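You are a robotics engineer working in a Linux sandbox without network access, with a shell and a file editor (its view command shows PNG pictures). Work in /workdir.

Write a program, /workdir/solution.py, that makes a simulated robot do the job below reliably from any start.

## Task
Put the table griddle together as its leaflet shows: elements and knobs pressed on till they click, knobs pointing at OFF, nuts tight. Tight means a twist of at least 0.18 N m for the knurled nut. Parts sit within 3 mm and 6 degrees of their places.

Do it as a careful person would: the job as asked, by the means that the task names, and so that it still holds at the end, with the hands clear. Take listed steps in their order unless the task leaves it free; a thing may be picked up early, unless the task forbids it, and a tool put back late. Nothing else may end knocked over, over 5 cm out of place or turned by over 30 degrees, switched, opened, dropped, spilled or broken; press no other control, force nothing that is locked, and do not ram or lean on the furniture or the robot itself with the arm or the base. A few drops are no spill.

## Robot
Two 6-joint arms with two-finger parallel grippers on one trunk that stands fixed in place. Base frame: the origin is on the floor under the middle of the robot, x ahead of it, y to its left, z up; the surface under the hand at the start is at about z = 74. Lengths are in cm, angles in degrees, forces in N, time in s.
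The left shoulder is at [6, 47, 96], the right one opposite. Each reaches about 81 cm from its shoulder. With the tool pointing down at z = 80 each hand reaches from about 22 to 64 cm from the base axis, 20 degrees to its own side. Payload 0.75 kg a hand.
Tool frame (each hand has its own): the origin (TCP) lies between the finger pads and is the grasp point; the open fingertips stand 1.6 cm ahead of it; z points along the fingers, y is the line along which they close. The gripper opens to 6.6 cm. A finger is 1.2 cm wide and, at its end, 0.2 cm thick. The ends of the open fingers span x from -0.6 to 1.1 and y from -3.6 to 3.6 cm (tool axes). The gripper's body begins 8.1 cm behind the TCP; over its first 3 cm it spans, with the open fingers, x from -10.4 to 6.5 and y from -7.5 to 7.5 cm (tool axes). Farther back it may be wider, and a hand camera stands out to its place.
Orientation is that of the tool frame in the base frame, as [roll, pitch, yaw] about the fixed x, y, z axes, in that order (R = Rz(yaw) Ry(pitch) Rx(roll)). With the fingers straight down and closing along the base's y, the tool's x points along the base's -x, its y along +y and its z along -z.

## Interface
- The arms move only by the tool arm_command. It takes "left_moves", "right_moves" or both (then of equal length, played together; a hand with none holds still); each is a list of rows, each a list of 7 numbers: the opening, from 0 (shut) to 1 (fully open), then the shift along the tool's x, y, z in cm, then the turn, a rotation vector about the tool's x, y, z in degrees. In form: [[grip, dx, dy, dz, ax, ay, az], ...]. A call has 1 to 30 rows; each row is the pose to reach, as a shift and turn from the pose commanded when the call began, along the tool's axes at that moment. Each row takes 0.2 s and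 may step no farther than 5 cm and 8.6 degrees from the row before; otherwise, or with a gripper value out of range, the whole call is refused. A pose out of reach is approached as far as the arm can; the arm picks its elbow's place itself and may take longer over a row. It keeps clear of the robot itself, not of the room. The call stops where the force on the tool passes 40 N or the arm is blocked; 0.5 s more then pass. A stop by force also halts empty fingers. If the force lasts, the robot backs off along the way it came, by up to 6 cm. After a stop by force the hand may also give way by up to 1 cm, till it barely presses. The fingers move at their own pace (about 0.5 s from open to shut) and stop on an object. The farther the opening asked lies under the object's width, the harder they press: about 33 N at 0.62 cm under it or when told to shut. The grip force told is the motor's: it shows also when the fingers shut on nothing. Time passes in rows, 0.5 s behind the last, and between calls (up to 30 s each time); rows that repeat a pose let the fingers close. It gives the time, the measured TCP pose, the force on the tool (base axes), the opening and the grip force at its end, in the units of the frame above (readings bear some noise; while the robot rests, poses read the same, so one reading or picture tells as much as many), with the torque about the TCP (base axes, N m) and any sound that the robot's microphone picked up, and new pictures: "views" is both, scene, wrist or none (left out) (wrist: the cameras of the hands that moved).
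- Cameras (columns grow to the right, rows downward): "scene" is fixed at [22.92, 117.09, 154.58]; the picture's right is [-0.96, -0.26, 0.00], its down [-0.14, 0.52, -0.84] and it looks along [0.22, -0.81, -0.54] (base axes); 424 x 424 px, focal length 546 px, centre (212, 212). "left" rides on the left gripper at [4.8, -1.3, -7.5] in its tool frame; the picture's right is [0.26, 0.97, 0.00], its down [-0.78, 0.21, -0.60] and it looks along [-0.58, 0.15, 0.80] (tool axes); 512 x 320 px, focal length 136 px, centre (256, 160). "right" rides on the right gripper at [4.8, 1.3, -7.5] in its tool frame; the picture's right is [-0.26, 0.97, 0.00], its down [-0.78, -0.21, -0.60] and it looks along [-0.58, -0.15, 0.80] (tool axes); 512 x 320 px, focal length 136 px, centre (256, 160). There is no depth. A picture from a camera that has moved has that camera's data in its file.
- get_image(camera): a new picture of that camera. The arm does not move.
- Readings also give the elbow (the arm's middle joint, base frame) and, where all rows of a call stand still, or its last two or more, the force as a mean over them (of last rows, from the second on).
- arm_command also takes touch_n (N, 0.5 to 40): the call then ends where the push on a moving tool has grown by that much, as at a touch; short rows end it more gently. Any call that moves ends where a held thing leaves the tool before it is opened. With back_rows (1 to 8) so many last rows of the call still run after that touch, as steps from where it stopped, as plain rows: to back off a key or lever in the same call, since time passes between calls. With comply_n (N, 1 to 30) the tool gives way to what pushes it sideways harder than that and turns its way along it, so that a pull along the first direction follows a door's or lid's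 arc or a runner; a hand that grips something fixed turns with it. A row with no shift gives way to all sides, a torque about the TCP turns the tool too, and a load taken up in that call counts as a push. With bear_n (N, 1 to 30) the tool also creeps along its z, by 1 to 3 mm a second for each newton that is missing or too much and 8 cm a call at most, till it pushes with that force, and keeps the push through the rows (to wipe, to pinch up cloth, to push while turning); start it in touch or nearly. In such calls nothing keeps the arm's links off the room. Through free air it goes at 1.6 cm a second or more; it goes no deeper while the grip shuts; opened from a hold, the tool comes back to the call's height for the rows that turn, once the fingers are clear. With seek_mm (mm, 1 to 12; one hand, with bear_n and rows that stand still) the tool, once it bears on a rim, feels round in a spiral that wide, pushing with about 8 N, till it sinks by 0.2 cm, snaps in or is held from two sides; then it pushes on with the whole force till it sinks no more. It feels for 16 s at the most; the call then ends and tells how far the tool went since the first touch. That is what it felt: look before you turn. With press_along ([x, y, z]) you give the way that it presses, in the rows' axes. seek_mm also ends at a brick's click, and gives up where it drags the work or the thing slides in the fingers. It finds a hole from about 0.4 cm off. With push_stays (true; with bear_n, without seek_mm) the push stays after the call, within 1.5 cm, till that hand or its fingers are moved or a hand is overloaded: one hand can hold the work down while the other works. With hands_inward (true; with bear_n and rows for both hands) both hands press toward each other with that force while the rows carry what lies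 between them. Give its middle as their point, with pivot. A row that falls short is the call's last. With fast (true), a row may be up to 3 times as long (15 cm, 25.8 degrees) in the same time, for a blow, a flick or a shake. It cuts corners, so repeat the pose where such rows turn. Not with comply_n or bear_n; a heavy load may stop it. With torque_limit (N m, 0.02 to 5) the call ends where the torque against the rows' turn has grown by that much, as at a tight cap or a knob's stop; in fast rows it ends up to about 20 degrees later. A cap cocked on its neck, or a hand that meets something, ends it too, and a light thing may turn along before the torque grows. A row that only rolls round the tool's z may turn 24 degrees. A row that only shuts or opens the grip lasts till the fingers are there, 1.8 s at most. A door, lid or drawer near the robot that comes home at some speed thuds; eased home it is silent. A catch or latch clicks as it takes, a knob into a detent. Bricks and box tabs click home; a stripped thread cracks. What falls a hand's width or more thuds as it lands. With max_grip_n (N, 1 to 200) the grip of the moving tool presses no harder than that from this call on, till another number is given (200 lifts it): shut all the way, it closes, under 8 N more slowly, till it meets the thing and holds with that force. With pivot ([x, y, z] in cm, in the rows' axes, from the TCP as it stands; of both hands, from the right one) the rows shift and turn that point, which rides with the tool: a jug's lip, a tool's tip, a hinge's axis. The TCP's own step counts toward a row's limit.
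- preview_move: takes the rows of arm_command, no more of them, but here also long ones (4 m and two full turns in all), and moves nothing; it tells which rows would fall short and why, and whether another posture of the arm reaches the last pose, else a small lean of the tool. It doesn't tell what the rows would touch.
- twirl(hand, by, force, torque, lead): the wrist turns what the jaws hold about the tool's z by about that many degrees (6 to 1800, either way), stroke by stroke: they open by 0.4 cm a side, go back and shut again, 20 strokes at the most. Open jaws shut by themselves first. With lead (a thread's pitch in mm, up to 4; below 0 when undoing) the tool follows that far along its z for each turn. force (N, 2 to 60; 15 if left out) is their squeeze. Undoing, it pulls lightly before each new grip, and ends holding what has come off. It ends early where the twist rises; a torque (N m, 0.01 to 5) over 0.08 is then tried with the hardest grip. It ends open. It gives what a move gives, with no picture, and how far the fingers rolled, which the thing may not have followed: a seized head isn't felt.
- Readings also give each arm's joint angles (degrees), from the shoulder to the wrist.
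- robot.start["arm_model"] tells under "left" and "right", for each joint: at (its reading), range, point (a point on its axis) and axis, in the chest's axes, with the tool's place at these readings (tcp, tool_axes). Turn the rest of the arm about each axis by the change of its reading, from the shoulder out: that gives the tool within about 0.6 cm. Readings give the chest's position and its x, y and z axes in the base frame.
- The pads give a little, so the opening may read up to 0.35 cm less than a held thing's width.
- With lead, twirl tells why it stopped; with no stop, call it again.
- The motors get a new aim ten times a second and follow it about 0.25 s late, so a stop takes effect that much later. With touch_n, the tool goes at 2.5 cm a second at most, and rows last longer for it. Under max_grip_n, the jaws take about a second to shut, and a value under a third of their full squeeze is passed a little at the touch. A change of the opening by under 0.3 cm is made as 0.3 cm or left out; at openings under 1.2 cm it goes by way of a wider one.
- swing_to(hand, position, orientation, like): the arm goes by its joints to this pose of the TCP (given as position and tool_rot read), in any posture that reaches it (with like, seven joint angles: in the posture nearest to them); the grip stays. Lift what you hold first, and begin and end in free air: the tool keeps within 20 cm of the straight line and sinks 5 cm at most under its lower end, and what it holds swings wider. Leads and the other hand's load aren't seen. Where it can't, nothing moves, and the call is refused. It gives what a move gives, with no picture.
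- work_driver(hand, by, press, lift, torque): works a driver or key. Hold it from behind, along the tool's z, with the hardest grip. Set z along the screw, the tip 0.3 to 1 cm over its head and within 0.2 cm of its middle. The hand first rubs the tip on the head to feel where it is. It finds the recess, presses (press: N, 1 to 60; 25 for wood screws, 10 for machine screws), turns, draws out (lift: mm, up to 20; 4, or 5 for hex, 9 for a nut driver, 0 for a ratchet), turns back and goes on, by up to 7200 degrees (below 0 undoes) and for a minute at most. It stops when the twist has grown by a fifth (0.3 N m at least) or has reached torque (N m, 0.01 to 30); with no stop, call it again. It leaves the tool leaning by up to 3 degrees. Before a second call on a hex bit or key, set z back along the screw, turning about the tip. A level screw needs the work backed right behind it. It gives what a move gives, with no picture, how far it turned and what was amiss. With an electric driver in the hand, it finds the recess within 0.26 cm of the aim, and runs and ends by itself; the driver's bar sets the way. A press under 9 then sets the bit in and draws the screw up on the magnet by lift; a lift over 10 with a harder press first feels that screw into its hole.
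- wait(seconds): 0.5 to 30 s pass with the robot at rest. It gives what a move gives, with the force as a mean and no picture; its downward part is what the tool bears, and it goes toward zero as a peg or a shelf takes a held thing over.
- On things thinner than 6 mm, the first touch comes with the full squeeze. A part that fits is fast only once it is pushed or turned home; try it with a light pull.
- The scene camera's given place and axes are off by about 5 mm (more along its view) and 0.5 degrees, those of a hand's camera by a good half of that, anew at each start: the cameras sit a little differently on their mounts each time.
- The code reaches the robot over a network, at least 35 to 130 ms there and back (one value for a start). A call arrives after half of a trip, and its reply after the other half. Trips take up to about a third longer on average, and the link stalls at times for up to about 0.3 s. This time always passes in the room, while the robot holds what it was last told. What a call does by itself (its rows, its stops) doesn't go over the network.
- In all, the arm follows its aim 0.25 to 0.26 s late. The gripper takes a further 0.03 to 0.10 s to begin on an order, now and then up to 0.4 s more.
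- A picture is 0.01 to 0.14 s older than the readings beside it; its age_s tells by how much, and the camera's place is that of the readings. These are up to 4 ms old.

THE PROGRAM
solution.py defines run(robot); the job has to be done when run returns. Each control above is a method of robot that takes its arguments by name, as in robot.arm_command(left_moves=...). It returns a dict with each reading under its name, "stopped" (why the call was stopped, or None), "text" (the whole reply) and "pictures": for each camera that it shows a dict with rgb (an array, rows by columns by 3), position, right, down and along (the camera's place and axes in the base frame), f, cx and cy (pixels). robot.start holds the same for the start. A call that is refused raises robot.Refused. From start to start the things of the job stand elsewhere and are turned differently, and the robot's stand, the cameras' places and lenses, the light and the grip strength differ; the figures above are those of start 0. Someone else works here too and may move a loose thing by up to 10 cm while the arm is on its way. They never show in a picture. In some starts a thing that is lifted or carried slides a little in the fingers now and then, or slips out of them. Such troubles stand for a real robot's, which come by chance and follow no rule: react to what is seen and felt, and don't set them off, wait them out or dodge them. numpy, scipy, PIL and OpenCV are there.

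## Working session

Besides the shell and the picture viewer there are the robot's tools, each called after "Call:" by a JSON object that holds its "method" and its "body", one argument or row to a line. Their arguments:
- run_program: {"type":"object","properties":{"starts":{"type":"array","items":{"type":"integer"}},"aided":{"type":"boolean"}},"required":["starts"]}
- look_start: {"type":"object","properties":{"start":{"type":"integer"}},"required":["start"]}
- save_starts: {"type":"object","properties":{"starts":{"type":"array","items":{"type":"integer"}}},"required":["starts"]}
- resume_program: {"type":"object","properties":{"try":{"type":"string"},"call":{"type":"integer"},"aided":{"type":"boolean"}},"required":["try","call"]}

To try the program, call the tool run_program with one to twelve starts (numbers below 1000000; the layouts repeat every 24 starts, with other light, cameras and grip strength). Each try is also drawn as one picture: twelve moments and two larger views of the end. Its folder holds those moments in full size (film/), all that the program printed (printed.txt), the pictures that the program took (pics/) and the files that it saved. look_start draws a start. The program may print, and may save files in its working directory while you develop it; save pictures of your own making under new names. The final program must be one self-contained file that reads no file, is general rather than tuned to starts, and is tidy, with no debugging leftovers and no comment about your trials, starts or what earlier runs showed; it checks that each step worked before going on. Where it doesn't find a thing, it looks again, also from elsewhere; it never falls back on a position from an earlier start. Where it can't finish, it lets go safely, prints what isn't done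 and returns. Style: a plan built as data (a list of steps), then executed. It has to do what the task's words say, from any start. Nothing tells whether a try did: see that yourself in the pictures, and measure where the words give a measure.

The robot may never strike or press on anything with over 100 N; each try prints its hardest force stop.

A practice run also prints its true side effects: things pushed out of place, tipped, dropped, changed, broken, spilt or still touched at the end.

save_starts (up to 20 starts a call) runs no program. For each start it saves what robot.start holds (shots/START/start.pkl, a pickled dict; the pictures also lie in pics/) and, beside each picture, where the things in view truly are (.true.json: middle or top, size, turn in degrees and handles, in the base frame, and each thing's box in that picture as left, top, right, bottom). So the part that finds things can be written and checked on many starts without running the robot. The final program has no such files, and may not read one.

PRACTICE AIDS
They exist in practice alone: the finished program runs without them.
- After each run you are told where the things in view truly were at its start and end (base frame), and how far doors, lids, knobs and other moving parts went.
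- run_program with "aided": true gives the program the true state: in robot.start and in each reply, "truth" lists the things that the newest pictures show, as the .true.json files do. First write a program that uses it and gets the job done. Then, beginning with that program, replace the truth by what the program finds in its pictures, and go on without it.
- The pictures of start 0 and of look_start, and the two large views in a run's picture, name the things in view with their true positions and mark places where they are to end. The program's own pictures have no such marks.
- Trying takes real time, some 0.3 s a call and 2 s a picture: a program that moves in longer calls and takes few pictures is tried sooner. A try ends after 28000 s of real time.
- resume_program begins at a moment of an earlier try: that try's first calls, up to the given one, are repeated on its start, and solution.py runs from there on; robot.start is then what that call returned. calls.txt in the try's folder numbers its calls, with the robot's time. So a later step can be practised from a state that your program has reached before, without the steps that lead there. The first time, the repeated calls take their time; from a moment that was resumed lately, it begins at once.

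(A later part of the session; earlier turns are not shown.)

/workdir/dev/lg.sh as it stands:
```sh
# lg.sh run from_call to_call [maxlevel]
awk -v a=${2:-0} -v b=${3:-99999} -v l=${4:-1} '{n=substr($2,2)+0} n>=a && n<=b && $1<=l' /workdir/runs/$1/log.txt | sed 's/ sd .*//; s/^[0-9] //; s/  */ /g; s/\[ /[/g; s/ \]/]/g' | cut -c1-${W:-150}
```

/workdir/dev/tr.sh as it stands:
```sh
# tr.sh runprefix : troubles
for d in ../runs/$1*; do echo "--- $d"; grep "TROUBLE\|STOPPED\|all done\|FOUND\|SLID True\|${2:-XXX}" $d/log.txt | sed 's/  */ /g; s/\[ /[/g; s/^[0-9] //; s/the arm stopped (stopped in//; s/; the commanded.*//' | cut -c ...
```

Call:
{"method": "run_program", "body": {
  "starts": [2,9,10,13],
  "aided": true
}}

```text
start 2: the program crashed; ended at 537 s after 301 calls; force stops 0; side effects: tg pin block tipped; tg pin block was pushed out of place; picture: runs/036_start2/film.png
truly, at the start (base frame, cm): griddle base middle [53.0, -0.5, 77.5], turned -86.0 degrees; long splash guard middle [44.0, -37.9, 77.7], turned 1.0 degrees; grease cup middle [30.2, -17.5, 75.4], turned 128.0 degrees; ceramic rest middle [62.5, -24.4, 74.6], turned 140.0 degrees; ribbed plate middle [33.5, 25.6, 75.3], turned -84.0 degrees; lock pin middle [37.6, -22.6, 75.5], turned 143.0 degrees; side handle middle [32.1, 39.6, 74.7], turned -122.0 degrees; short splash guard middle [36.4, -41.3, 77.7], turned 1.0 degrees; ceramic rest middle [75.0, -30.2, 74.6], turned 141.0 degrees; flat plate middle [50.6, 27.8, 75.3], turned -86.0 degrees; lock pin middle [37.1, 7.8, 75.5], turned 47.0 degrees; side handle middle [46.5, 37.6, 74.7], turned -91.0 degrees; short splash guard middle [51.8, -41.0, 77.7], turned 1.0 degrees; heating element middle [29.9, -27.4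, 74.7], turned 0.0 degrees; knurled nut middle [57.8, 41.6, 74.6], turned 160.0 degrees; heating element middle [47.3, -29.2, 74.7], turned -98.0 degrees
truly, at the end (base frame, cm): griddle base middle [52.9, -0.5, 77.5], turned -87.0 degrees; long splash guard middle [44.0, -37.9, 77.7], turned 1.0 degrees; grease cup middle [43.6, -21.2, 75.4], turned 114.0 degrees; ceramic rest middle [49.2, -16.9, 78.7], turned -167.0 degrees; ribbed plate middle [33.5, 25.6, 75.3], turned -84.0 degrees; lock pin middle [37.6, -22.6, 75.5], turned 143.0 degrees; side handle middle [32.1, 39.6, 74.7], turned -122.0 degrees; ceramic rest middle [75.0, -30.2, 74.6], turned 141.0 degrees; flat plate middle [50.6, 27.8, 75.3], turned -86.0 degrees; lock pin middle [37.1, 7.8, 75.5], turned 47.0 degrees; side handle middle [46.5, 37.6, 74.7], turned -91.0 degrees; short splash guard middle [51.8, -41.0, 77.7], turned 1.0 degrees; heating element middle [29.9, -27.4, 74.7], turned 0.0 degrees; knurled nut middle [57.8, 41.6, 74.6], turned 160.0 degrees; heating element middle [47.3, -29.2, 74.7], turned -98.0 degrees; knurled nut middle [62.8, 36.3, 74.6], turned -148.0 degrees
Trying again: dropped
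Trying again: dropped
Trying again: dropped
Trying again: the fingers missed the ceramic rest
Trying again: the fingers missed the ceramic rest
Traceback (most recent call last):
  File "solution.py", line 2784, in run
    action(fitter, *arguments)
    ~~~~~~^^^^^^^^^^^^^^^^^^^^
  File "solution.py", line 2860, in f
    try: action(fitter,*a)
         ~~~~~~^^^^^^^^^^^
  File "solution.py", line 2698, in fit
    self.bring(self.world.loose(name), lambda: self.goal(name, seat), finish)
    ~~~~~~~~~~^^^^^^^^^^^^^^^^^^^^^^^^^^^^^^^^^^^^^^^^^^^^^^^^^^^^^^^^^^^^^^^
  File "solution.py", line 2252, in bring
    self.persist(action, lambda: self.choose(things, make_goal()))
    ~~~~~~~~~~~~^^^^^^^^^^^^^^^^^^^^^^^^^^^^^^^^^^^^^^^^^^^^^^^^^^
  File "solution.py", line 2206, in persist
    thing, choice = choose()
                    ~~~~~~^^
  File "solution.py", line 2252, in <lambda>
    self.persist(action, lambda: self.choose(things, make_goal()))
                                 ~~~~~~~~~~~^^^^^^^^^^^^^^^^^^^^^
  File "solution.py", line 2228, in choose
    options += [(thing, choose_hop(self.arms, self.world, thing, goal)) for thing in things]
                        ~~~~~~~~~~^^^^^^^^^^^^^^^^^^^^^^^^^^^^^^^^^^^^
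  File "solution.py", line 1639, in choose_hop
    here = grip_costs(arm, [thing.pose], grips, present)[0] + [grip.cost for grip in grips]
           ~~~~~~~~~~^^^^^^^^^^^^^^^^^^^^^^^^^^^^^^^^^^^
  File "solution.py", line 1569, in grip_costs
    tools = np.asarray(poses)[:, None] @ np.array([grip.pose for grip in grips])
            ~~~~~~~~~~~~~~~~~~~~~~~~~~~^~~~~~~~~~~~~~~~~~~~~~~~~~~~~~~~~~~~~~~~~
ValueError: matmul: Input operand 1 has a mismatch in its core dimension 0, with gufunc signature (n?,k),(k,m?)->(n?,m?) (size 0 is different from 4)

start 9: the program ran to its end; ended at 3437 s after 1645 calls; force stops 0; side effects: tg pin block tipped; tg pin block was pushed out of place; picture: runs/036_start9/film.png
truly, at the start (base frame, cm): griddle base middle [53.2, -0.4, 77.5], turned -90.0 degrees; long splash guard middle [43.9, -35.4, 77.7], turned 0.0 degrees; grease cup middle [35.4, -15.8, 75.4], turned -27.0 degrees; ceramic rest middle [26.8, -37.4, 74.6], turned 79.0 degrees; ribbed plate middle [33.0, 25.5, 75.3], turned -90.0 degrees; lock pin middle [39.6, 7.5, 75.5], turned 43.0 degrees; side handle middle [30.9, 37.5, 74.7], turned -61.0 degrees; short splash guard middle [36.2, -38.6, 77.7], turned 0.0 degrees; ceramic rest middle [68.5, -27.9, 74.6], turned 28.0 degrees; flat plate middle [50.3, 25.1, 75.3], turned -88.0 degrees; lock pin middle [34.8, 2.4, 75.5], turned 168.0 degrees; side handle middle [47.0, 38.5, 74.7], turned -18.0 degrees; short splash guard middle [51.6, -38.6, 77.7], turned 0.0 degrees; heating element middle [32.7, -26.4, 74.7], turned -90.0 degrees; knurled nut middle [60.0, 37.3, 74.6], turned 147.0 degrees; heating element middle [45.1, -27.2, 74.7], turned 90.0 degrees
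truly, at the end (base frame, cm): griddle base middle [52.7, -0.3, 77.5], turned -90.0 degrees; long splash guard middle [43.9, -35.4, 77.7], turned 0.0 degrees; grease cup middle [45.5, -10.3, 79.8], turned -90.0 degrees; ceramic rest middle [55.0, 4.8, 76.8], turned -68.0 degrees; ribbed plate middle [38.5, 19.3, 75.3], turned -31.0 degrees; lock pin middle [41.8, -3.9, 74.8], turned 31.0 degrees; side handle middle [54.8, 15.7, 79.1], turned 90.0 degrees; short splash guard middle [54.7, -13.7, 81.5], turned -1.0 degrees; ceramic rest middle [68.5, -27.9, 74.6], turned 28.0 degrees; flat plate middle [54.7, -6.6, 80.5], turned -90.0 degrees; lock pin middle [34.2, -1.4, 74.8], turned -32.0 degrees; side handle middle [54.6, -16.3, 79.1], turned 90.0 degrees; short splash guard middle [51.6, -38.6, 77.7], turned 0.0 degrees; knurled nut middle [54.8, 15.7, 80.4], turned 51.0 degrees; heating element middle [54.1, 6.0, 78.1], turned -91.0 degrees; knurled nut middle [54.6, -16.3, 80.4], turned -126.0 degrees
Trying again: dropped
Trying again: dropped
Trying again: dropped
Trying again: the fingers missed the ceramic rest
Trying again: the ceramic rest is not seen where it should be
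Trying again: the hand does not get to its place
Trying again: the hand does not get to its place
Trying again: dropped
Trying again: dropped
Trying again: dropped
Trying again: the fingers missed the ribbed plate
Trying again: the fingers missed the ribbed plate
Trying again: the fingers missed the ribbed plate
Trying again: the fingers missed the ribbed plate
Trying again: the fingers missed the ribbed plate
Trying again: the fingers missed the ribbed plate
Trying again: the fingers missed the ribbed plate
Trying again: the fingers missed the ribbed plate
Trying again: the fingers missed the ribbed plate
Trying again: the fingers missed the ribbed plate
Trying again: the fingers missed the ribbed plate
Trying again: dropped
Trying again: the lock pin sticks above its seat
Trying again: dropped
Trying again: dropped
Trying again: dropped
Trying again: the side handle is not seen where it should be
Trying again: dropped
Trying again: dropped
Trying again: dropped
Trying again: dropped
Trying again: the fingers missed the knob
Trying again: the knob is not seen where it should be
Trying again: the hand does not get to its place
Trying again: dropped
Trying again: the pin block is not seen where it should be

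start 10: the program crashed; ended at 558 s after 327 calls; force stops 0; side effects: tg pin block was pushed out of place; picture: runs/036_start10/film.png
truly, at the start (base frame, cm): griddle base middle [51.4, 7.8, 77.5], turned -93.0 degrees; long splash guard middle [41.1, -25.5, 77.7], turned 0.0 degrees; grease cup middle [28.0, -4.0, 75.4], turned 94.0 degrees; ceramic rest middle [58.4, -17.4, 74.6], turned 48.0 degrees; ribbed plate middle [33.7, 36.4, 75.3], turned -101.0 degrees; lock pin middle [35.6, 3.4, 75.5], turned -162.0 degrees; side handle middle [34.1, 47.4, 74.7], turned -89.0 degrees; short splash guard middle [33.4, -28.7, 77.7], turned 0.0 degrees; ceramic rest middle [69.3, -18.8, 74.6], turned 64.0 degrees; flat plate middle [49.8, 37.0, 75.3], turned -89.0 degrees; lock pin middle [36.7, -3.6, 75.5], turned -75.0 degrees; side handle middle [51.8, 49.2, 74.7], turned -71.0 degrees; short splash guard middle [48.8, -28.7, 77.7], turned 0.0 degrees; heating element middle [31.8, -16.5, 74.7], turned 76.0 degrees; knurled nut middle [67.5, 37.7, 74.6], turned 125.0 degrees; heating element middle [45.0, -17.1, 74.7], turned -93.0 degrees
truly, at the end (base frame, cm): griddle base middle [51.4, 7.8, 77.5], turned -93.0 degrees; long splash guard middle [41.1, -25.5, 77.7], turned 0.0 degrees; grease cup middle [60.1, 44.5, 75.4], turned 87.0 degrees; ceramic rest middle [39.2, -9.2, 77.5], turned 111.0 degrees; ribbed plate middle [33.7, 36.4, 75.3], turned -101.0 degrees; lock pin middle [43.3, 48.8, 75.5], turned -54.0 degrees; side handle middle [34.1, 47.4, 74.7], turned -89.0 degrees; short splash guard middle [33.4, -28.7, 77.7], turned 0.0 degrees; ceramic rest middle [69.3, -18.8, 74.6], turned 64.0 degrees; flat plate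 middle [49.8, 37.0, 75.3], turned -89.0 degrees; lock pin middle [38.3, -10.8, 75.5], turned -18.0 degrees; side handle middle [51.8, 49.2, 74.7], turned -71.0 degrees; short splash guard middle [48.8, -28.7, 77.7], turned 0.0 degrees; heating element middle [31.8, -16.5, 74.7], turned 76.0 degrees; knurled nut middle [67.5, 37.7, 74.6], turned 125.0 degrees; heating element middle [45.0, -17.1, 74.7], turned -93.0 degrees
Trying again: dropped
Trying again: dropped
Trying again: dropped
Trying again: dropped
Traceback (most recent call last):
  File "solution.py", line 2784, in run
    action(fitter, *arguments)
    ~~~~~~^^^^^^^^^^^^^^^^^^^^
  File "solution.py", line 2860, in f
    try: action(fitter,*a)
         ~~~~~~^^^^^^^^^^^
  File "solution.py", line 2698, in fit
    self.bring(self.world.loose(name), lambda: self.goal(name, seat), finish)
    ~~~~~~~~~~^^^^^^^^^^^^^^^^^^^^^^^^^^^^^^^^^^^^^^^^^^^^^^^^^^^^^^^^^^^^^^^
  File "solution.py", line 2252, in bring
    self.persist(action, lambda: self.choose(things, make_goal()))
    ~~~~~~~~~~~~^^^^^^^^^^^^^^^^^^^^^^^^^^^^^^^^^^^^^^^^^^^^^^^^^^
  File "solution.py", line 2206, in persist
    thing, choice = choose()
                    ~~~~~~^^
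  File "solution.py", line 2252, in <lambda>
    self.persist(action, lambda: self.choose(things, make_goal()))
                                 ~~~~~~~~~~~^^^^^^^^^^^^^^^^^^^^^
  File "solution.py", line 2228, in choose
    options += [(thing, choose_hop(self.arms, self.world, thing, goal)) for thing in things]
                        ~~~~~~~~~~^^^^^^^^^^^^^^^^^^^^^^^^^^^^^^^^^^^^
  File "solution.py", line 1639, in choose_hop
    here = grip_costs(arm, [thing.pose], grips, present)[0] + [grip.cost for grip in grips]
           ~~~~~~~~~~^^^^^^^^^^^^^^^^^^^^^^^^^^^^^^^^^^^
  File "solution.py", line 1569, in grip_costs
    tools = np.asarray(poses)[:, None] @ np.array([grip.pose for grip in grips])
            ~~~~~~~~~~~~~~~~~~~~~~~~~~~^~~~~~~~~~~~~~~~~~~~~~~~~~~~~~~~~~~~~~~~~
ValueError: matmul: Input operand 1 has a mismatch in its core dimension 0, with gufunc signature (n?,k),(k,m?)->(n?,m?) (size 0 is different from 4)

start 13: the program crashed; ended at 511 s after 280 calls; force stops 0; side effects: tg pin block tipped; tg pin block was pushed out of place; picture: runs/036_start13/film.png
truly, at the start (base frame, cm): griddle base middle [54.0, 0.5, 77.5], turned -91.0 degrees; long splash guard middle [53.1, -36.1, 77.7], turned -9.0 degrees; grease cup middle [36.7, -11.5, 75.4], turned 98.0 degrees; ceramic rest middle [54.2, -27.1, 74.6], turned -93.0 degrees; ribbed plate middle [34.4, 26.5, 75.3], turned -83.0 degrees; lock pin middle [56.4, -20.3, 75.5], turned -81.0 degrees; side handle middle [36.9, 37.9, 74.7], turned -89.0 degrees; short splash guard middle [45.0, -38.1, 77.7], turned -9.0 degrees; ceramic rest middle [61.7, -26.0, 74.6], turned -133.0 degrees; flat plate middle [50.2, 26.5, 75.3], turned -87.0 degrees; lock pin middle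 [27.1, -18.7, 75.5], turned 94.0 degrees; side handle middle [68.9, 37.6, 74.7], turned -30.0 degrees; short splash guard middle [60.2, -40.4, 77.7], turned -9.0 degrees; heating element middle [30.8, -29.0, 74.7], turned -92.0 degrees; knurled nut middle [65.2, 27.7, 74.6], turned 75.0 degrees; heating element middle [46.7, -26.2, 74.7], turned -91.0 degrees
truly, at the end (base frame, cm): griddle base middle [54.0, 0.5, 77.5], turned -91.0 degrees; long splash guard middle [53.1, -36.1, 77.7], turned -9.0 degrees; grease cup middle [31.1, -39.0, 75.4], turned 162.0 degrees; ceramic rest middle [47.2, -16.5, 74.7], turned -52.0 degrees; ribbed plate middle [34.4, 26.5, 75.3], turned -83.0 degrees; lock pin middle [56.4, -20.3, 75.5], turned -81.0 degrees; side handle middle [36.9, 37.9, 74.7], turned -89.0 degrees; short splash guard middle [45.0, -38.1, 77.7], turned -9.0 degrees; ceramic rest middle [61.7, -26.0, 74.6], turned -133.0 degrees; flat plate middle [50.2, 26.5, 75.3], turned -87.0 degrees; lock pin middle [27.1, -18.7, 75.5], turned 94.0 degrees; side handle middle [68.9, 37.6, 74.7], turned -30.0 degrees; short splash guard middle [60.2, -40.4, 77.7], turned -9.0 degrees; heating element middle [30.8, -29.0, 74.7], turned -92.0 degrees; knurled nut middle [65.2, 27.7, 74.6], turned 75.0 degrees; heating element middle [46.7, -26.3, 74.7], turned -90.0 degrees
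Trying again: dropped
Trying again: dropped
Trying again: the ceramic rest is not seen where it should be
Trying again: the ceramic rest is not seen where it should be
Traceback (most recent call last):
  File "solution.py", line 2784, in run
    action(fitter, *arguments)
    ~~~~~~^^^^^^^^^^^^^^^^^^^^
  File "solution.py", line 2860, in f
    try: action(fitter,*a)
         ~~~~~~^^^^^^^^^^^
  File "solution.py", line 2698, in fit
    self.bring(self.world.loose(name), lambda: self.goal(name, seat), finish)
    ~~~~~~~~~~^^^^^^^^^^^^^^^^^^^^^^^^^^^^^^^^^^^^^^^^^^^^^^^^^^^^^^^^^^^^^^^
  File "solution.py", line 2252, in bring
    self.persist(action, lambda: self.choose(things, make_goal()))
    ~~~~~~~~~~~~^^^^^^^^^^^^^^^^^^^^^^^^^^^^^^^^^^^^^^^^^^^^^^^^^^
  File "solution.py", line 2206, in persist
    thing, choice = choose()
                    ~~~~~~^^
  File "solution.py", line 2252, in <lambda>
    self.persist(action, lambda: self.choose(things, make_goal()))
                                 ~~~~~~~~~~~^^^^^^^^^^^^^^^^^^^^^
  File "solution.py", line 2228, in choose
    options += [(thing, choose_hop(self.arms, self.world, thing, goal)) for thing in things]
                        ~~~~~~~~~~^^^^^^^^^^^^^^^^^^^^^^^^^^^^^^^^^^^^
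  File "solution.py", line 1639, in choose_hop
    here = grip_costs(arm, [thing.pose], grips, present)[0] + [grip.cost for grip in grips]
           ~~~~~~~~~~^^^^^^^^^^^^^^^^^^^^^^^^^^^^^^^^^^^
  File "solution.py", line 1569, in grip_costs
    tools = np.asarray(poses)[:, None] @ np.array([grip.pose for grip in grips])
            ~~~~~~~~~~~~~~~~~~~~~~~~~~~^~~~~~~~~~~~~~~~~~~~~~~~~~~~~~~~~~~~~~~~~
ValueError: matmul: Input operand 1 has a mismatch in its core dimension 0, with gufunc signature (n?,k),(k,m?)->(n?,m?) (size 0 is different from 4)
```

```bash
cd /workdir/dev; W=130 sh tr.sh 036 'BENCH\|TIP' | grep -v "TROUBLE dropped"
```

```text
--- ../runs/036_start10
[108 188s] BENCH DROP pin block [21.24 2.14 8.35]
[123 213s] FOUND pin block [52.19 -9.46 74.06] 0.02 
[154 257s] BENCH DROP knob [-18.67 -10.57 2.39]
[169 285s] FOUND knob [41.2 27.77 74.02] 0.1 
[223 373s] BENCH DROP lock pin [15.29 -8.26 7.02]
[244 408s] FOUND lock pin [38.4 -9.93 77.24] 170.51 slanted
[294 490s] BENCH FAIL the lock pin can't be moved out of the base's way
[305 514s] BENCH DROP ceramic rest [15.51 -9.97 7.19]
[327 558s] FOUND ceramic rest [49.21 2.78 75.44] 65.2 slanted
[327 558s] TIP OVER ceramic rest inf left
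[327 558s] BENCH FAIL the ceramic rest stands on its side where it can't be tipped back
--- ../runs/036_start13
[108 189s] BENCH DROP pin block [-11.05 -12.33 8.5 ]
[229 389s] BENCH FAIL the pin block was not found again
[239 412s] BENCH DROP ceramic rest [19.05 -9. 7.4 ]
[254 445s] FOUND ceramic rest [44.6 -18.51 74.85] 93.8 slanted
[254 445s] TIP OVER ceramic rest 0.31 right
[259 460s] TROUBLE the ceramic rest is not seen where it should be
[269 487s] FOUND ceramic rest [46.2 -17.5 74.85] 93.78 slanted
[269 487s] TIP OVER ceramic rest 0.58 right
[274 499s] TROUBLE the ceramic rest is not seen where it should be
[280 511s] FOUND at once ceramic rest [47.97 -16.47 74.94] 99.3
[280 511s] TIP OVER ceramic rest inf left
[280 511s] BENCH FAIL the ceramic rest stands on its side where it can't be tipped back
--- ../runs/036_start2
[83 146s] BENCH DROP grease cup [19.8 -10.55 6.98]
[98 180s] FOUND grease cup [43.17 -20.6 74.04] 0.05 
[107 202s] BENCH DROP pin block [18.22 -9.14 6.75]
[240 421s] BENCH FAIL the pin block was not found again
[250 441s] BENCH DROP ceramic rest [13.66 -3.4 10.99]
[271 478s] FOUND ceramic rest [57.84 -13. 79.01] 12.24 slanted
[277 492s] TROUBLE the fingers missed the ceramic rest
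[286 505s] FOUND at once ceramic rest [56.2 -12.85 78.52] 41.04
[292 519s] TROUBLE the fingers missed the ceramic rest
[301 537s] FOUND at once ceramic rest [55.66 -12.99 78.62] 96.92
[301 537s] TIP OVER ceramic rest inf left
[301 537s] BENCH FAIL the ceramic rest stands on its side where it can't be tipped back
--- ../runs/036_start9
[84 152s] BENCH DROP grease cup [20.17 -9.28 2.24]
[99 188s] FOUND grease cup [43.6 -20.32 74.26] 8.8 slanted
[108 211s] BENCH DROP pin block [18.73 -7.13 7.32]
[233 427s] BENCH FAIL the pin block was not found again
[262 490s] BENCH DROP ceramic rest [-3.55 -6.79 8.71]
[273 507s] FOUND at once ceramic rest [47.99 3.24 79.74] 16.48
[280 524s] TROUBLE the fingers missed the ceramic rest
[289 542s] FOUND at once ceramic rest [47.85 3.23 80.05] 69.64
[291 549s] TROUBLE the ceramic rest is not seen where it should be
[297 560s] FOUND at once ceramic rest [50.71 5.68 77.25] 61.4
[302 571s] TROUBLE the hand does not get to its place
[311 586s] FOUND at once ceramic rest [51.23 5.74 75.95] 3.99
[316 603s] TROUBLE the hand does not get to its place
[325 621s] FOUND at once ceramic rest [52.07 5.7 75.58] 28.8
[325 621s] BENCH FAIL no grip takes the ceramic rest to its place
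[325 621s] BENCH FAIL no grip takes the ceramic rest to its place
[336 648s] BENCH DROP heating element [9.82 -7.31 7.75]
[347 668s] FOUND at once heating element [42.71 -9.47 79.45] 41.22
[388 736s] BENCH FAIL there is no place for the base at which the arms reach all of it
[397 756s] BENCH DROP heating element [16.62 -16.53 9.68]
[412 784s] FOUND heating element [35.98 -17.29 74. ] 0.07 
[455 859s] BENCH FAIL there is no place for the base at which the arms reach all of it
[464 876s] BENCH DROP ribbed plate [-21.4 -15.37 6.92]
[491 934s] FOUND ribbed plate [55.18 6.43 80.1 ] 0.13 
[497 953s] TROUBLE the fingers missed the ribbed plate
[510 989s] FOUND ribbed plate [55.65 5.91 79.48] 0.08 
[518 1017s] TROUBLE the fingers missed the ribbed plate
[531 1053s] FOUND ribbed plate [55.62 5.89 79.49] 0.09 
[537 1072s] TROUBLE the fingers missed the ribbed plate
[550 1103s] FOUND ribbed plate [55.72 5.91 79.49] 0.09 
[557 1130s] TROUBLE the fingers missed the ribbed plate
[570 1165s] FOUND ribbed plate [55.65 5.93 79.5 ] 0.07 
[577 1191s] TROUBLE the fingers missed the ribbed plate
[592 1233s] FOUND ribbed plate [55.79 -6.97 79.42] 0.08 
[598 1247s] TROUBLE the fingers missed the ribbed plate
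[611 1278s] FOUND ribbed plate [55.11 -7.06 79.51] 0.07 
[617 1299s] TROUBLE the fingers missed the ribbed plate
[630 1331s] FOUND ribbed plate [55.6 -6.97 79.82] 0.08 
[636 1351s] TROUBLE the fingers missed the ribbed plate
[649 1384s] FOUND ribbed plate [55.72 -6.92 79.58] 0.06 
[655 1406s] TROUBLE the fingers missed the ribbed plate
[668 1434s] FOUND ribbed plate [55.75 -7.04 79.83] 0.05 
[674 1455s] TROUBLE the fingers missed the ribbed plate
[687 1483s] FOUND ribbed plate [55.78 -6.99 79.42] 0.08 
[693 1503s] TROUBLE the fingers missed the ribbed plate
[693 1503s] BENCH FAIL it did not work in several tries
[706 1530s] BENCH DROP flat plate [5.4 1.62 9.82]
[718 1553s] FOUND at once flat plate [54.69 -6.03 80. ] 1.43
[764 1644s] TROUBLE the lock pin sticks above its seat
[767 1650s] BENCH DROP lock pin [-3.98 -8.35 8.05]
[788 1687s] FOUND lock pin [44.45 3.58 82.44] 149.99 slanted
[788 1687s] BENCH FAIL no grip takes the lock pin to its place
[788 1687s] BENCH FAIL no grip takes the lock pin to its place
[798 1713s] BENCH DROP side handle [-16.02 1.75 8.73]
[809 1733s] FOUND at once side handle [54.78 15.57 80.9 ] 31.06
[846 1809s] BENCH DROP side handle [-14.37 -14.74 7.47]
[861 1837s] FOUND side handle [40.92 11.75 75.09] 17.37 slanted
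[879 1867s] TROUBLE the side handle is not seen where it should be
[890 1891s] FOUND side handle [34.28 -5.01 74. ] 0.02 
[930 1975s] BENCH DROP knurled nut [-16.9 2.12 8.71]
[987 2079s] FOUND knurled nut [59.25 26.41 74.03] 0.03 
[1085 2303s] BENCH DROP knurled nut [-17.58 -5.74 7.54]
[1096 2320s] FOUND at once knurled nut [46.82 17.26 74.65] 10.88
[1214 2595s] BENCH FAIL no grip takes the short guard to its place
[1236 2642s] BENCH FAIL no grip takes the long guard to its place
[1267 2706s] BENCH DROP knob [2.24 -7.73 8.63]
[1278 2723s] FOUND at once knob [44.89 -2.67 80.49] 30.35
[1308 2776s] BENCH DROP knob [-3.57 -7.7 8.94]
[1319 2793s] FOUND at once knob [44.73 3.14 80.58] 31.52
[1327 2817s] TROUBLE the fingers missed the knob
[1336 2833s] FOUND at once knob [45.13 -2.59 80.13] 3.87
[1360 2873s] TROUBLE the knob is not seen where it should be
[1382 2930s] FOUND knob [37.41 9.52 73.96] 0.02 
[1387 2943s] TROUBLE the hand does not get to its place
[1400 2970s] FOUND knob [37.59 9.51 74.01] 8.81 slanted
[1412 3003s] BENCH DROP knob [-10.02 -9.92 8.06]
[1471 3120s] FOUND knob [28.71 11.09 74. ] 0.08 
[1496 3164s] TROUBLE the pin block is not seen where it should be
[1644 3432s] BENCH FAIL the pin block was not found again
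[1644 3432s] == all done, cpu 514.69
```

```bash
cd /workdir/runs; for d in 02[0-9]_* 03[0-5]_*; do [ -f $d/log.txt ] || continue; awk -v d=$d '/ pick /{p=$0; sub(/^0 /,"",p); sub(/ lean.*/,"",p)} /TROUBLE.*(left the tool|slipped)/{s=$0; sub(/^0 /,"",s); print d, p, "|", substr(s,1,90)}' $d/log.txt; done | sed 's/  */ /g; s/TROUBLE the arm stopped (stopped in//' | cut -c1-170
```

```text
025_start43 [217 374s] pick ceramic rest right [ 58.76 -22.43 73.92] | [227 395s]  row 8 (right hand): the held thing left the
025_start43 [406 719s] pick ribbed plate left [39.53 32.16 73.95] | [417 745s]  row 6 (left hand): the held thing left the 
025_start43 [426 756s] pick ribbed plate left [37.27 32.33 73.94] | [435 774s]  row 11 (left hand): the held thing left the
026_start46 [440 781s] pick knurled nut left [54.47 39.38 73.95] | [510 947s]  row 15 (left hand): the held thing left the
026_start46 [518 960s] pick knurled nut left [34.8 10.1 80.14] | [527 974s]  row 6 (left hand): the held thing left the 
026_start46 [536 985s] pick knurled nut left [33.39 10.31 80.42] | [545 999s]  row 5 (left hand): the held thing left the 
026_start46 [554 1010s] pick knurled nut left [32.31 10.32 80.29] | [563 1025s]  row 5 (left hand): the held thing left the
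026_start46 [572 1036s] pick knurled nut left [31.56 10.37 80.35] | [580 1052s]  row 7 (left hand): the held thing left the
026_start46 [589 1063s] pick knurled nut left [31.47 10.32 80.24] | [609 1104s]  row 4 (left hand): the held thing left the
026_start46 [622 1124s] pick knurled nut left [33.92 10.14 80.07] | [631 1138s]  row 5 (left hand): the held thing left the
026_start46 [640 1150s] pick knurled nut left [32.69 10.16 80.33] | [649 1164s]  row 5 (left hand): the held thing left the
026_start46 [658 1175s] pick knurled nut left [31.93 10.17 80.19] | [667 1190s]  row 5 (left hand): the held thing left the
026_start46 [676 1200s] pick knurled nut left [31.24 10.32 80.31] | [685 1214s]  row 5 (left hand): the held thing left the
029_start48 [664 1180s] pick heating element right [ 56.7 -21.29 74. ] | [674 1198s]  row 8 (right hand): the held thing left th
029_start50 [888 1701s] pick knob left [26.65 36.43 74. ] | [931 1783s]  row 4 (right hand): the held thing left th
030_start49 [319 547s] pick heating element right [ 34.46 -26.97 74. ] | [328 569s]  row 6 (right hand): the held thing left the
030_start59 [504 937s] pick side handle left [37.36 44.18 74. ] | [512 953s]  row 7 (left hand): the held thing left the 
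031_start53 [119 209s] pick heating element right [ 31.68 -33.96 74. ] | [129 229s]  row 8 (right hand): the held thing left the
031_start53 [138 242s] pick heating element right [ 37.11 -32.13 74. ] | [148 265s]  row 4 (right hand): the held thing left the
031_start53 [977 1782s] pick knob left [52.88 30.4 74. ] | [1010 1849s]  row 4 (left hand): the held thing left th
031_start53 [977 1782s] pick knob left [52.88 30.4 74. ] | [1026 1883s]  row 2 (left hand): the held thing left th
031_start53 [977 1782s] pick knob left [52.88 30.4 74. ] | [1042 1918s]  row 4 (left hand): the held thing left th
031_start53 [977 1782s] pick knob left [52.88 30.4 74. ] | [1058 1954s]  row 4 (right hand): the held thing left t
031_start53 [977 1782s] pick knob left [52.88 30.4 74. ] | [1074 1989s]  row 4 (left hand): the held thing left th
031_start53 [977 1782s] pick knob left [52.88 30.4 74. ] | [1093 2029s]  row 2 (right hand): the held thing left t
031_start54 [864 1611s] pick knob left [58.95 40.03 74. ] | [918 1715s]  row 4 (left hand): the held thing left the
031_start56 [881 1659s] pick knob left [66.17 29.14 74. ] | [918 1732s]  row 4 (left hand): the held thing left the
031_start56 [881 1659s] pick knob left [66.17 29.14 74. ] | [934 1767s]  row 4 (right hand): the held thing left th
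032_start58 [729 1301s] pick knurled nut left [67.29 39.14 74. ] | [739 1319s]  row 8 (left hand): the held thing left the
033_start65 [687 1256s] pick knurled nut left [64.83 35.36 74. ] | [695 1272s]  row 7 (left hand): the held thing left the
034_start75 [868 1626s] pick short guard right [ 47.74 -48.92 74.6 ] | [876 1645s]  row 7 (right hand): the held thing left th
035_start67 [525 891s] pick side handle left [36.38 44.64 74. ] | [535 912s]  row 23 (left hand): the held thing left the
```

```bash
cd /workdir/dev; W=260 sh lg.sh 036_start9 464 511 2 | grep -v "land\|approach" | head -30; W=200 sh lg.sh 036_start10 223 294 1 | head -30
```

```text
[464 876s] BENCH DROP ribbed plate [-21.4 -15.37 6.92]
[465 878s] TROUBLE dropped
[473 889s] candidates ribbed plate [(0.47, 37.2, 21.0), (0.39, 37.8, 17.0), (0.04, 63.0, 4.0), (0.22, 39.7, 4.6), (0.05, 63.3, 5.4), (0.38, 37.3, 25.6), (0.12, 38.1, -14.9)]
[473 889s] candidates ribbed plate [(0.07, 57.2, 3.5), (0.2, 57.2, 6.2), (0.03, 57.1, -9.6), (0.09, 57.0, -6.2), (0.33, 57.7, 12.1), (0.07, 57.6, -2.3), (0.09, 57.4, -0.1)]
[473 889s] candidates ribbed plate [(0.1, 55.7, 5.4), (0.61, 48.4, 8.1)]
[473 889s] candidates ribbed plate [(0.52, 54.9, 6.0), (0.27, 55.0, -6.5), (0.52, 48.1, 9.4), (0.53, 55.5, 7.5), (0.41, 54.6, 12.7), (0.24, 54.9, -3.8), (0.57, 48.0, 5.0)]
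[479 906s] examine [(0.0, 48.8, 8.1, 79.2, 0), (-0.06, 49.9, 7.6, 78.6, 15), (0.44, 50.0, 10.3, 80.5, 0), (-0.06, 50.0, 7.5, 79.3, 12)]
[485 920s] examine [(0.0, 48.5, 5.0, 80.4, 0), (0.47, 49.9, 5.7, 79.8, 22)]
[491 934s] examine [(0.67, 55.6, 6.8, 80.6, 0), (0.54, 56.1, 6.5, 80.5, 4), (0.67, 54.7, 6.4, 80.7, 0), (0.54, 55.6, 6.5, 80.4, 6)]
[491 934s] FOUND ribbed plate [55.18 6.43 80.1] 0.13 
[491 934s] choose 0.83 [(1.3, 'left')]
[491 934s] pick ribbed plate left [55.18 6.42 79.8] lean 12.0 skew None opening 1.9 [-38.94 52.56 52.06 -11.04 68.81 -124.95]
[493 947s] measure ribbed plate q 0.76 share 0.75 surprise 1.79 [0.59 0.08 0.29 -0.13 0.13 -0.1]
[495 949s] measure ribbed plate q 0.71 share 0.68 surprise 1.51 [0.05 0.09 0.13 -0.34 0.13 -0.14]
[497 953s] gripped 0.0 of 0.6 [0.21 -0.09 -0.31 0.31 0.21 -0.03]
[497 953s] TROUBLE the fingers missed the ribbed plate
[504 968s] candidates ribbed plate [(0.13, 37.6, 21.0), (0.02, 35.6, 4.1), (0.22, 60.6, 20.2), (0.03, 35.9, -7.4), (0.32, 66.3, 6.9), (0.15, 72.9, -23.6), (0.14, 73.4, -34.5)]
[504 968s] candidates ribbed plate [(0.28, 55.8, 3.9), (0.37, 55.5, 5.9), (0.24, 54.7, -6.4), (0.33, 55.7, 1.6), (0.16, 55.5, 0.1), (0.37, 55.7, -4.5), (0.06, 55.6, -10.4)]
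[504 968s] candidates ribbed plate [(0.46, 53.9, 5.5), (0.41, 55.6, 6.7), (0.47, 58.2, 6.5), (0.45, 55.2, 1.5), (0.47, 55.8, 3.5), (0.25, 53.7, -7.3), (0.49, 55.7, 1.0)]
[504 968s] candidates ribbed plate [(0.64, 55.7, 6.0), (0.59, 58.3, -6.4)]
[510 989s] examine [(0.66, 55.2, 5.9, 80.1, 0), (0.57, 55.2, 5.9, 80.2, 1), (0.47, 55.6, 3.7, 78.9, 0), (0.55, 56.1, 5.8, 80.1, 1), (0.48, 55.0, 7.1, 79.0, 0), (0.52, 55.5, 5.9, 80.5, 1), (0.55, 55.7, 6.8, 78.9, 0), (0.52, 55.6, 6.7, 80.5, 2), (0.41, 55.1, 6.0
[510 989s] FOUND ribbed plate [55.65 5.91 79.48] 0.08 
[510 989s] choose 1.35 [(1.7, 'left')]
[510 989s] pick ribbed plate left [55.65 5.92 79.8] lean 24.0 skew None opening 1.9 [-35.67 48.96 61.69 -24.16 57.65 -114.29]
[223 373s] BENCH DROP lock pin [15.29 -8.26 7.02]
[224 374s] TROUBLE dropped
[244 408s] examine [(0.52, 38.5, -10.4, 75.6, 0), (0.51, 38.8, -9.8, 74.6, 11), (0.37, 37.9, -9.7, 74.8, 90), (0.64, 38.7, -9.9, 75.4, 171)]
[244 408s] FOUND lock pin [38.4 -9.93 77.24] 170.51 slanted
[244 408s] clear [('pin block', 10.5)]
[244 408s] pick pin block right [52.19 -9.46 74.] lean 18.0 skew None opening 4.06 [33.25 50.21 69.61 14.68 49.76 -46.17]
[251 428s] gripped 2.71 of 2.76 [0.1 -0.1 -0.13 0.12 0.19 0.21]
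[253 430s] set down pin block [63.8 -26. 74.] -68.53
[263 443s] landed [0.15 0.07 0.1]
[268 448s] clear [('knob', 7.6)]
[268 448s] pick knob left [41.2 27.77 74.] lean 12.0 skew None opening 2.2 [-32.29 25.62 117.3 10.35 23.51 -34.62]
[276 469s] gripped 0.88 of 0.9 [0.12 0.02 0.04 -0.2 -0.14 -0.08]
[278 471s] set down knob [63.8 52. 74.] -55.02
[289 486s] landed [0. -0.02 -0.15]
[294 490s] clear [('lock pin', inf)]
[294 490s] BENCH FAIL the lock pin can't be moved out of the base's way
[294 490s] == step 2 cpu 70.72
[294 490s] choose 0.88 [(inf, None), (inf, None), (7.7, 'right'), (15.6, 'right')]
[294 490s] pick ceramic rest right [58.88 -16.05 74.] lean 18.0 skew None opening 2.7 [26.62 55.52 59.35 9.2 52.23 -28.99]
```

```bash
cd /workdir/dev; sed -n 76,160p src/c_parts.py; cat show.py
```

```text
                 for angle in np.linspace(0, np.pi / 2, 4)]
    for side in (-1, 1):
        shape.ring(side * 0.9, 0, 1.47, 0.274)
        for a, b in zip(path, path[1:] + [corners[-1]]):
            shape.tube((side * a[0], a[1], 0.317), (side * b[0], b[1], 0.317), 0.3, DARK, 0.6)
        for a, b in zip(corners, corners[1:]):
            grow = 0.2 - 0.6 * np.abs(unit(b - a))
            low, high = np.minimum(a, b) - grow, np.maximum(a, b) + grow
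            shape.solid(side * low[0], side * high[0], low[1], high[1], 0.12, 0.52)
    return shape


def pin_shape():
    shape = Shape(step=0.15)
    shape.cylinder(0, 0, 0.78, 1.72, 3.15, foot=1, chamfer=0.12)
    shape.cylinder(0, 0, 0.27, 0.2, 1.72, weight=0.4)
    return shape


def nut_shape():
    shape = Shape(step=0.2)
    shape.cylinder(0, 0, 1.25, 0, 1.3)
    shape.ring(0, 0, 1.3, 0.304, DARK, 2)
    return shape


def guard_shape(half):
    shape = Shape(step=0.3)
    shape.solid(-half, half, -0.13, 0.13, 0, 6.2)
    for side in (-1, 1):
        ends = np.array([(side * (half - 0.8), side * 0.135, 6.2),
                         (side * (0.8 - half), side * 0.135, 6.2)])
        shape.line(*ends, BRIGHT)
        shape.line(*(ends * (1, 1, 0)))
        for x in (-half, half):
            shape.line((x, side * 0.135, 0.3), (x, side * 0.135, 5.4))
    return shape


def cup_shape():
    shape = slab_shape(2.6, 1.7, 2.8, DARK, step=0.2)
    shape.rect(-2.34, 2.34, -1.44, 1.44, 2.8)
    return shape


def knob_shape():
    """The pointer lies along y."""
    shape = Shape(DARK, 0.2)
    shape.cylinder(0, 0, 1.7, 0, 0.9, foot=1)
    shape.box(-0.45, 0.45, -1.565, 1.565, 0.9, 2.33)
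    shape.rect(-0.157, 0.157, 0.27, 1.47, 2.4, BRIGHT, 2)
    return shape


RACK_FLOOR = 0.6
RACK_SLOTS = (("long guard", 0.0, 1.6), ("short guard", -7.7, -1.6), ("short guard", 7.7, -1.6))


def rack_shape():
    """The wooden rack, with the top edges of the guards that stand in it."""
    shape = slab_shape(14.33, 2.98, 2.03, step=0.4)
    for name, x, y in RACK_SLOTS:
        half = 11.7 if name == "long guard" else 5.2
        shape.tube((x - half, y, 6.75), (x + half, y, 6.75), 0.14, BRIGHT, 0.5)
    return shape


def leaflet_shape():
    """The stand that holds the leaflet; it leans back along x."""
    shape = Shape(step=1.0)
    corners = [(0, -21, 0), (15, -21, 26), (15, 21, 26), (0, 21, 0)]
    for k in range(4):
        shape.line(corners[k - 1], corners[k])
    for x in range(15):
        shape.solid(x + 0.1, 16, -20.9, 20.9, 0, (x + 1) * 26 / 15)
    return shape


def table_shape():
    """The table's front edge and left end, from the corner where they meet."""
    shape = Shape(step=1.0)
    shape.line((0, 0, 0), (0, -80, 0))
    shape.line((50, 0, 0), (0, 0, 0))
    return shape
"""show.py run n1 n2 ... [run2 n...]: pictures with the fits made in them; env C=x0,y0,x1,y1 S=scale N=cols RAW=1"""
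from lib import *
import sys
ims=[];lab=[]
crop=eval(os.environ.get('C','166,50,346,210'));sc=int(os.environ.get('S',3))
for a in sys.argv[1:]:
    if '_' in a: L=calls(a);P={r['n']:r for n,k,r in L if n=='get_image'};continue
    raw=a.endswith('r') or os.environ.get('RAW');n=int(a.rstrip('r'))
    n=min(P,key=lambda m:abs(m-n));pic=Picture(dec(list(P[n]['pictures'].values())[0]))
    fits={k['name']:k['pose'] for nm,k,r in L if nm=='data:fit' and k['n']==n}
    ims.append(draw(pic,[] if raw else [(KINDS[a].shape,b) for a,b in fits.items() if a!='base' or os.environ.get('B')],sc,crop));lab.append(n)
sheet(ims,int(os.environ.get('N',3)),labels=lab)
```

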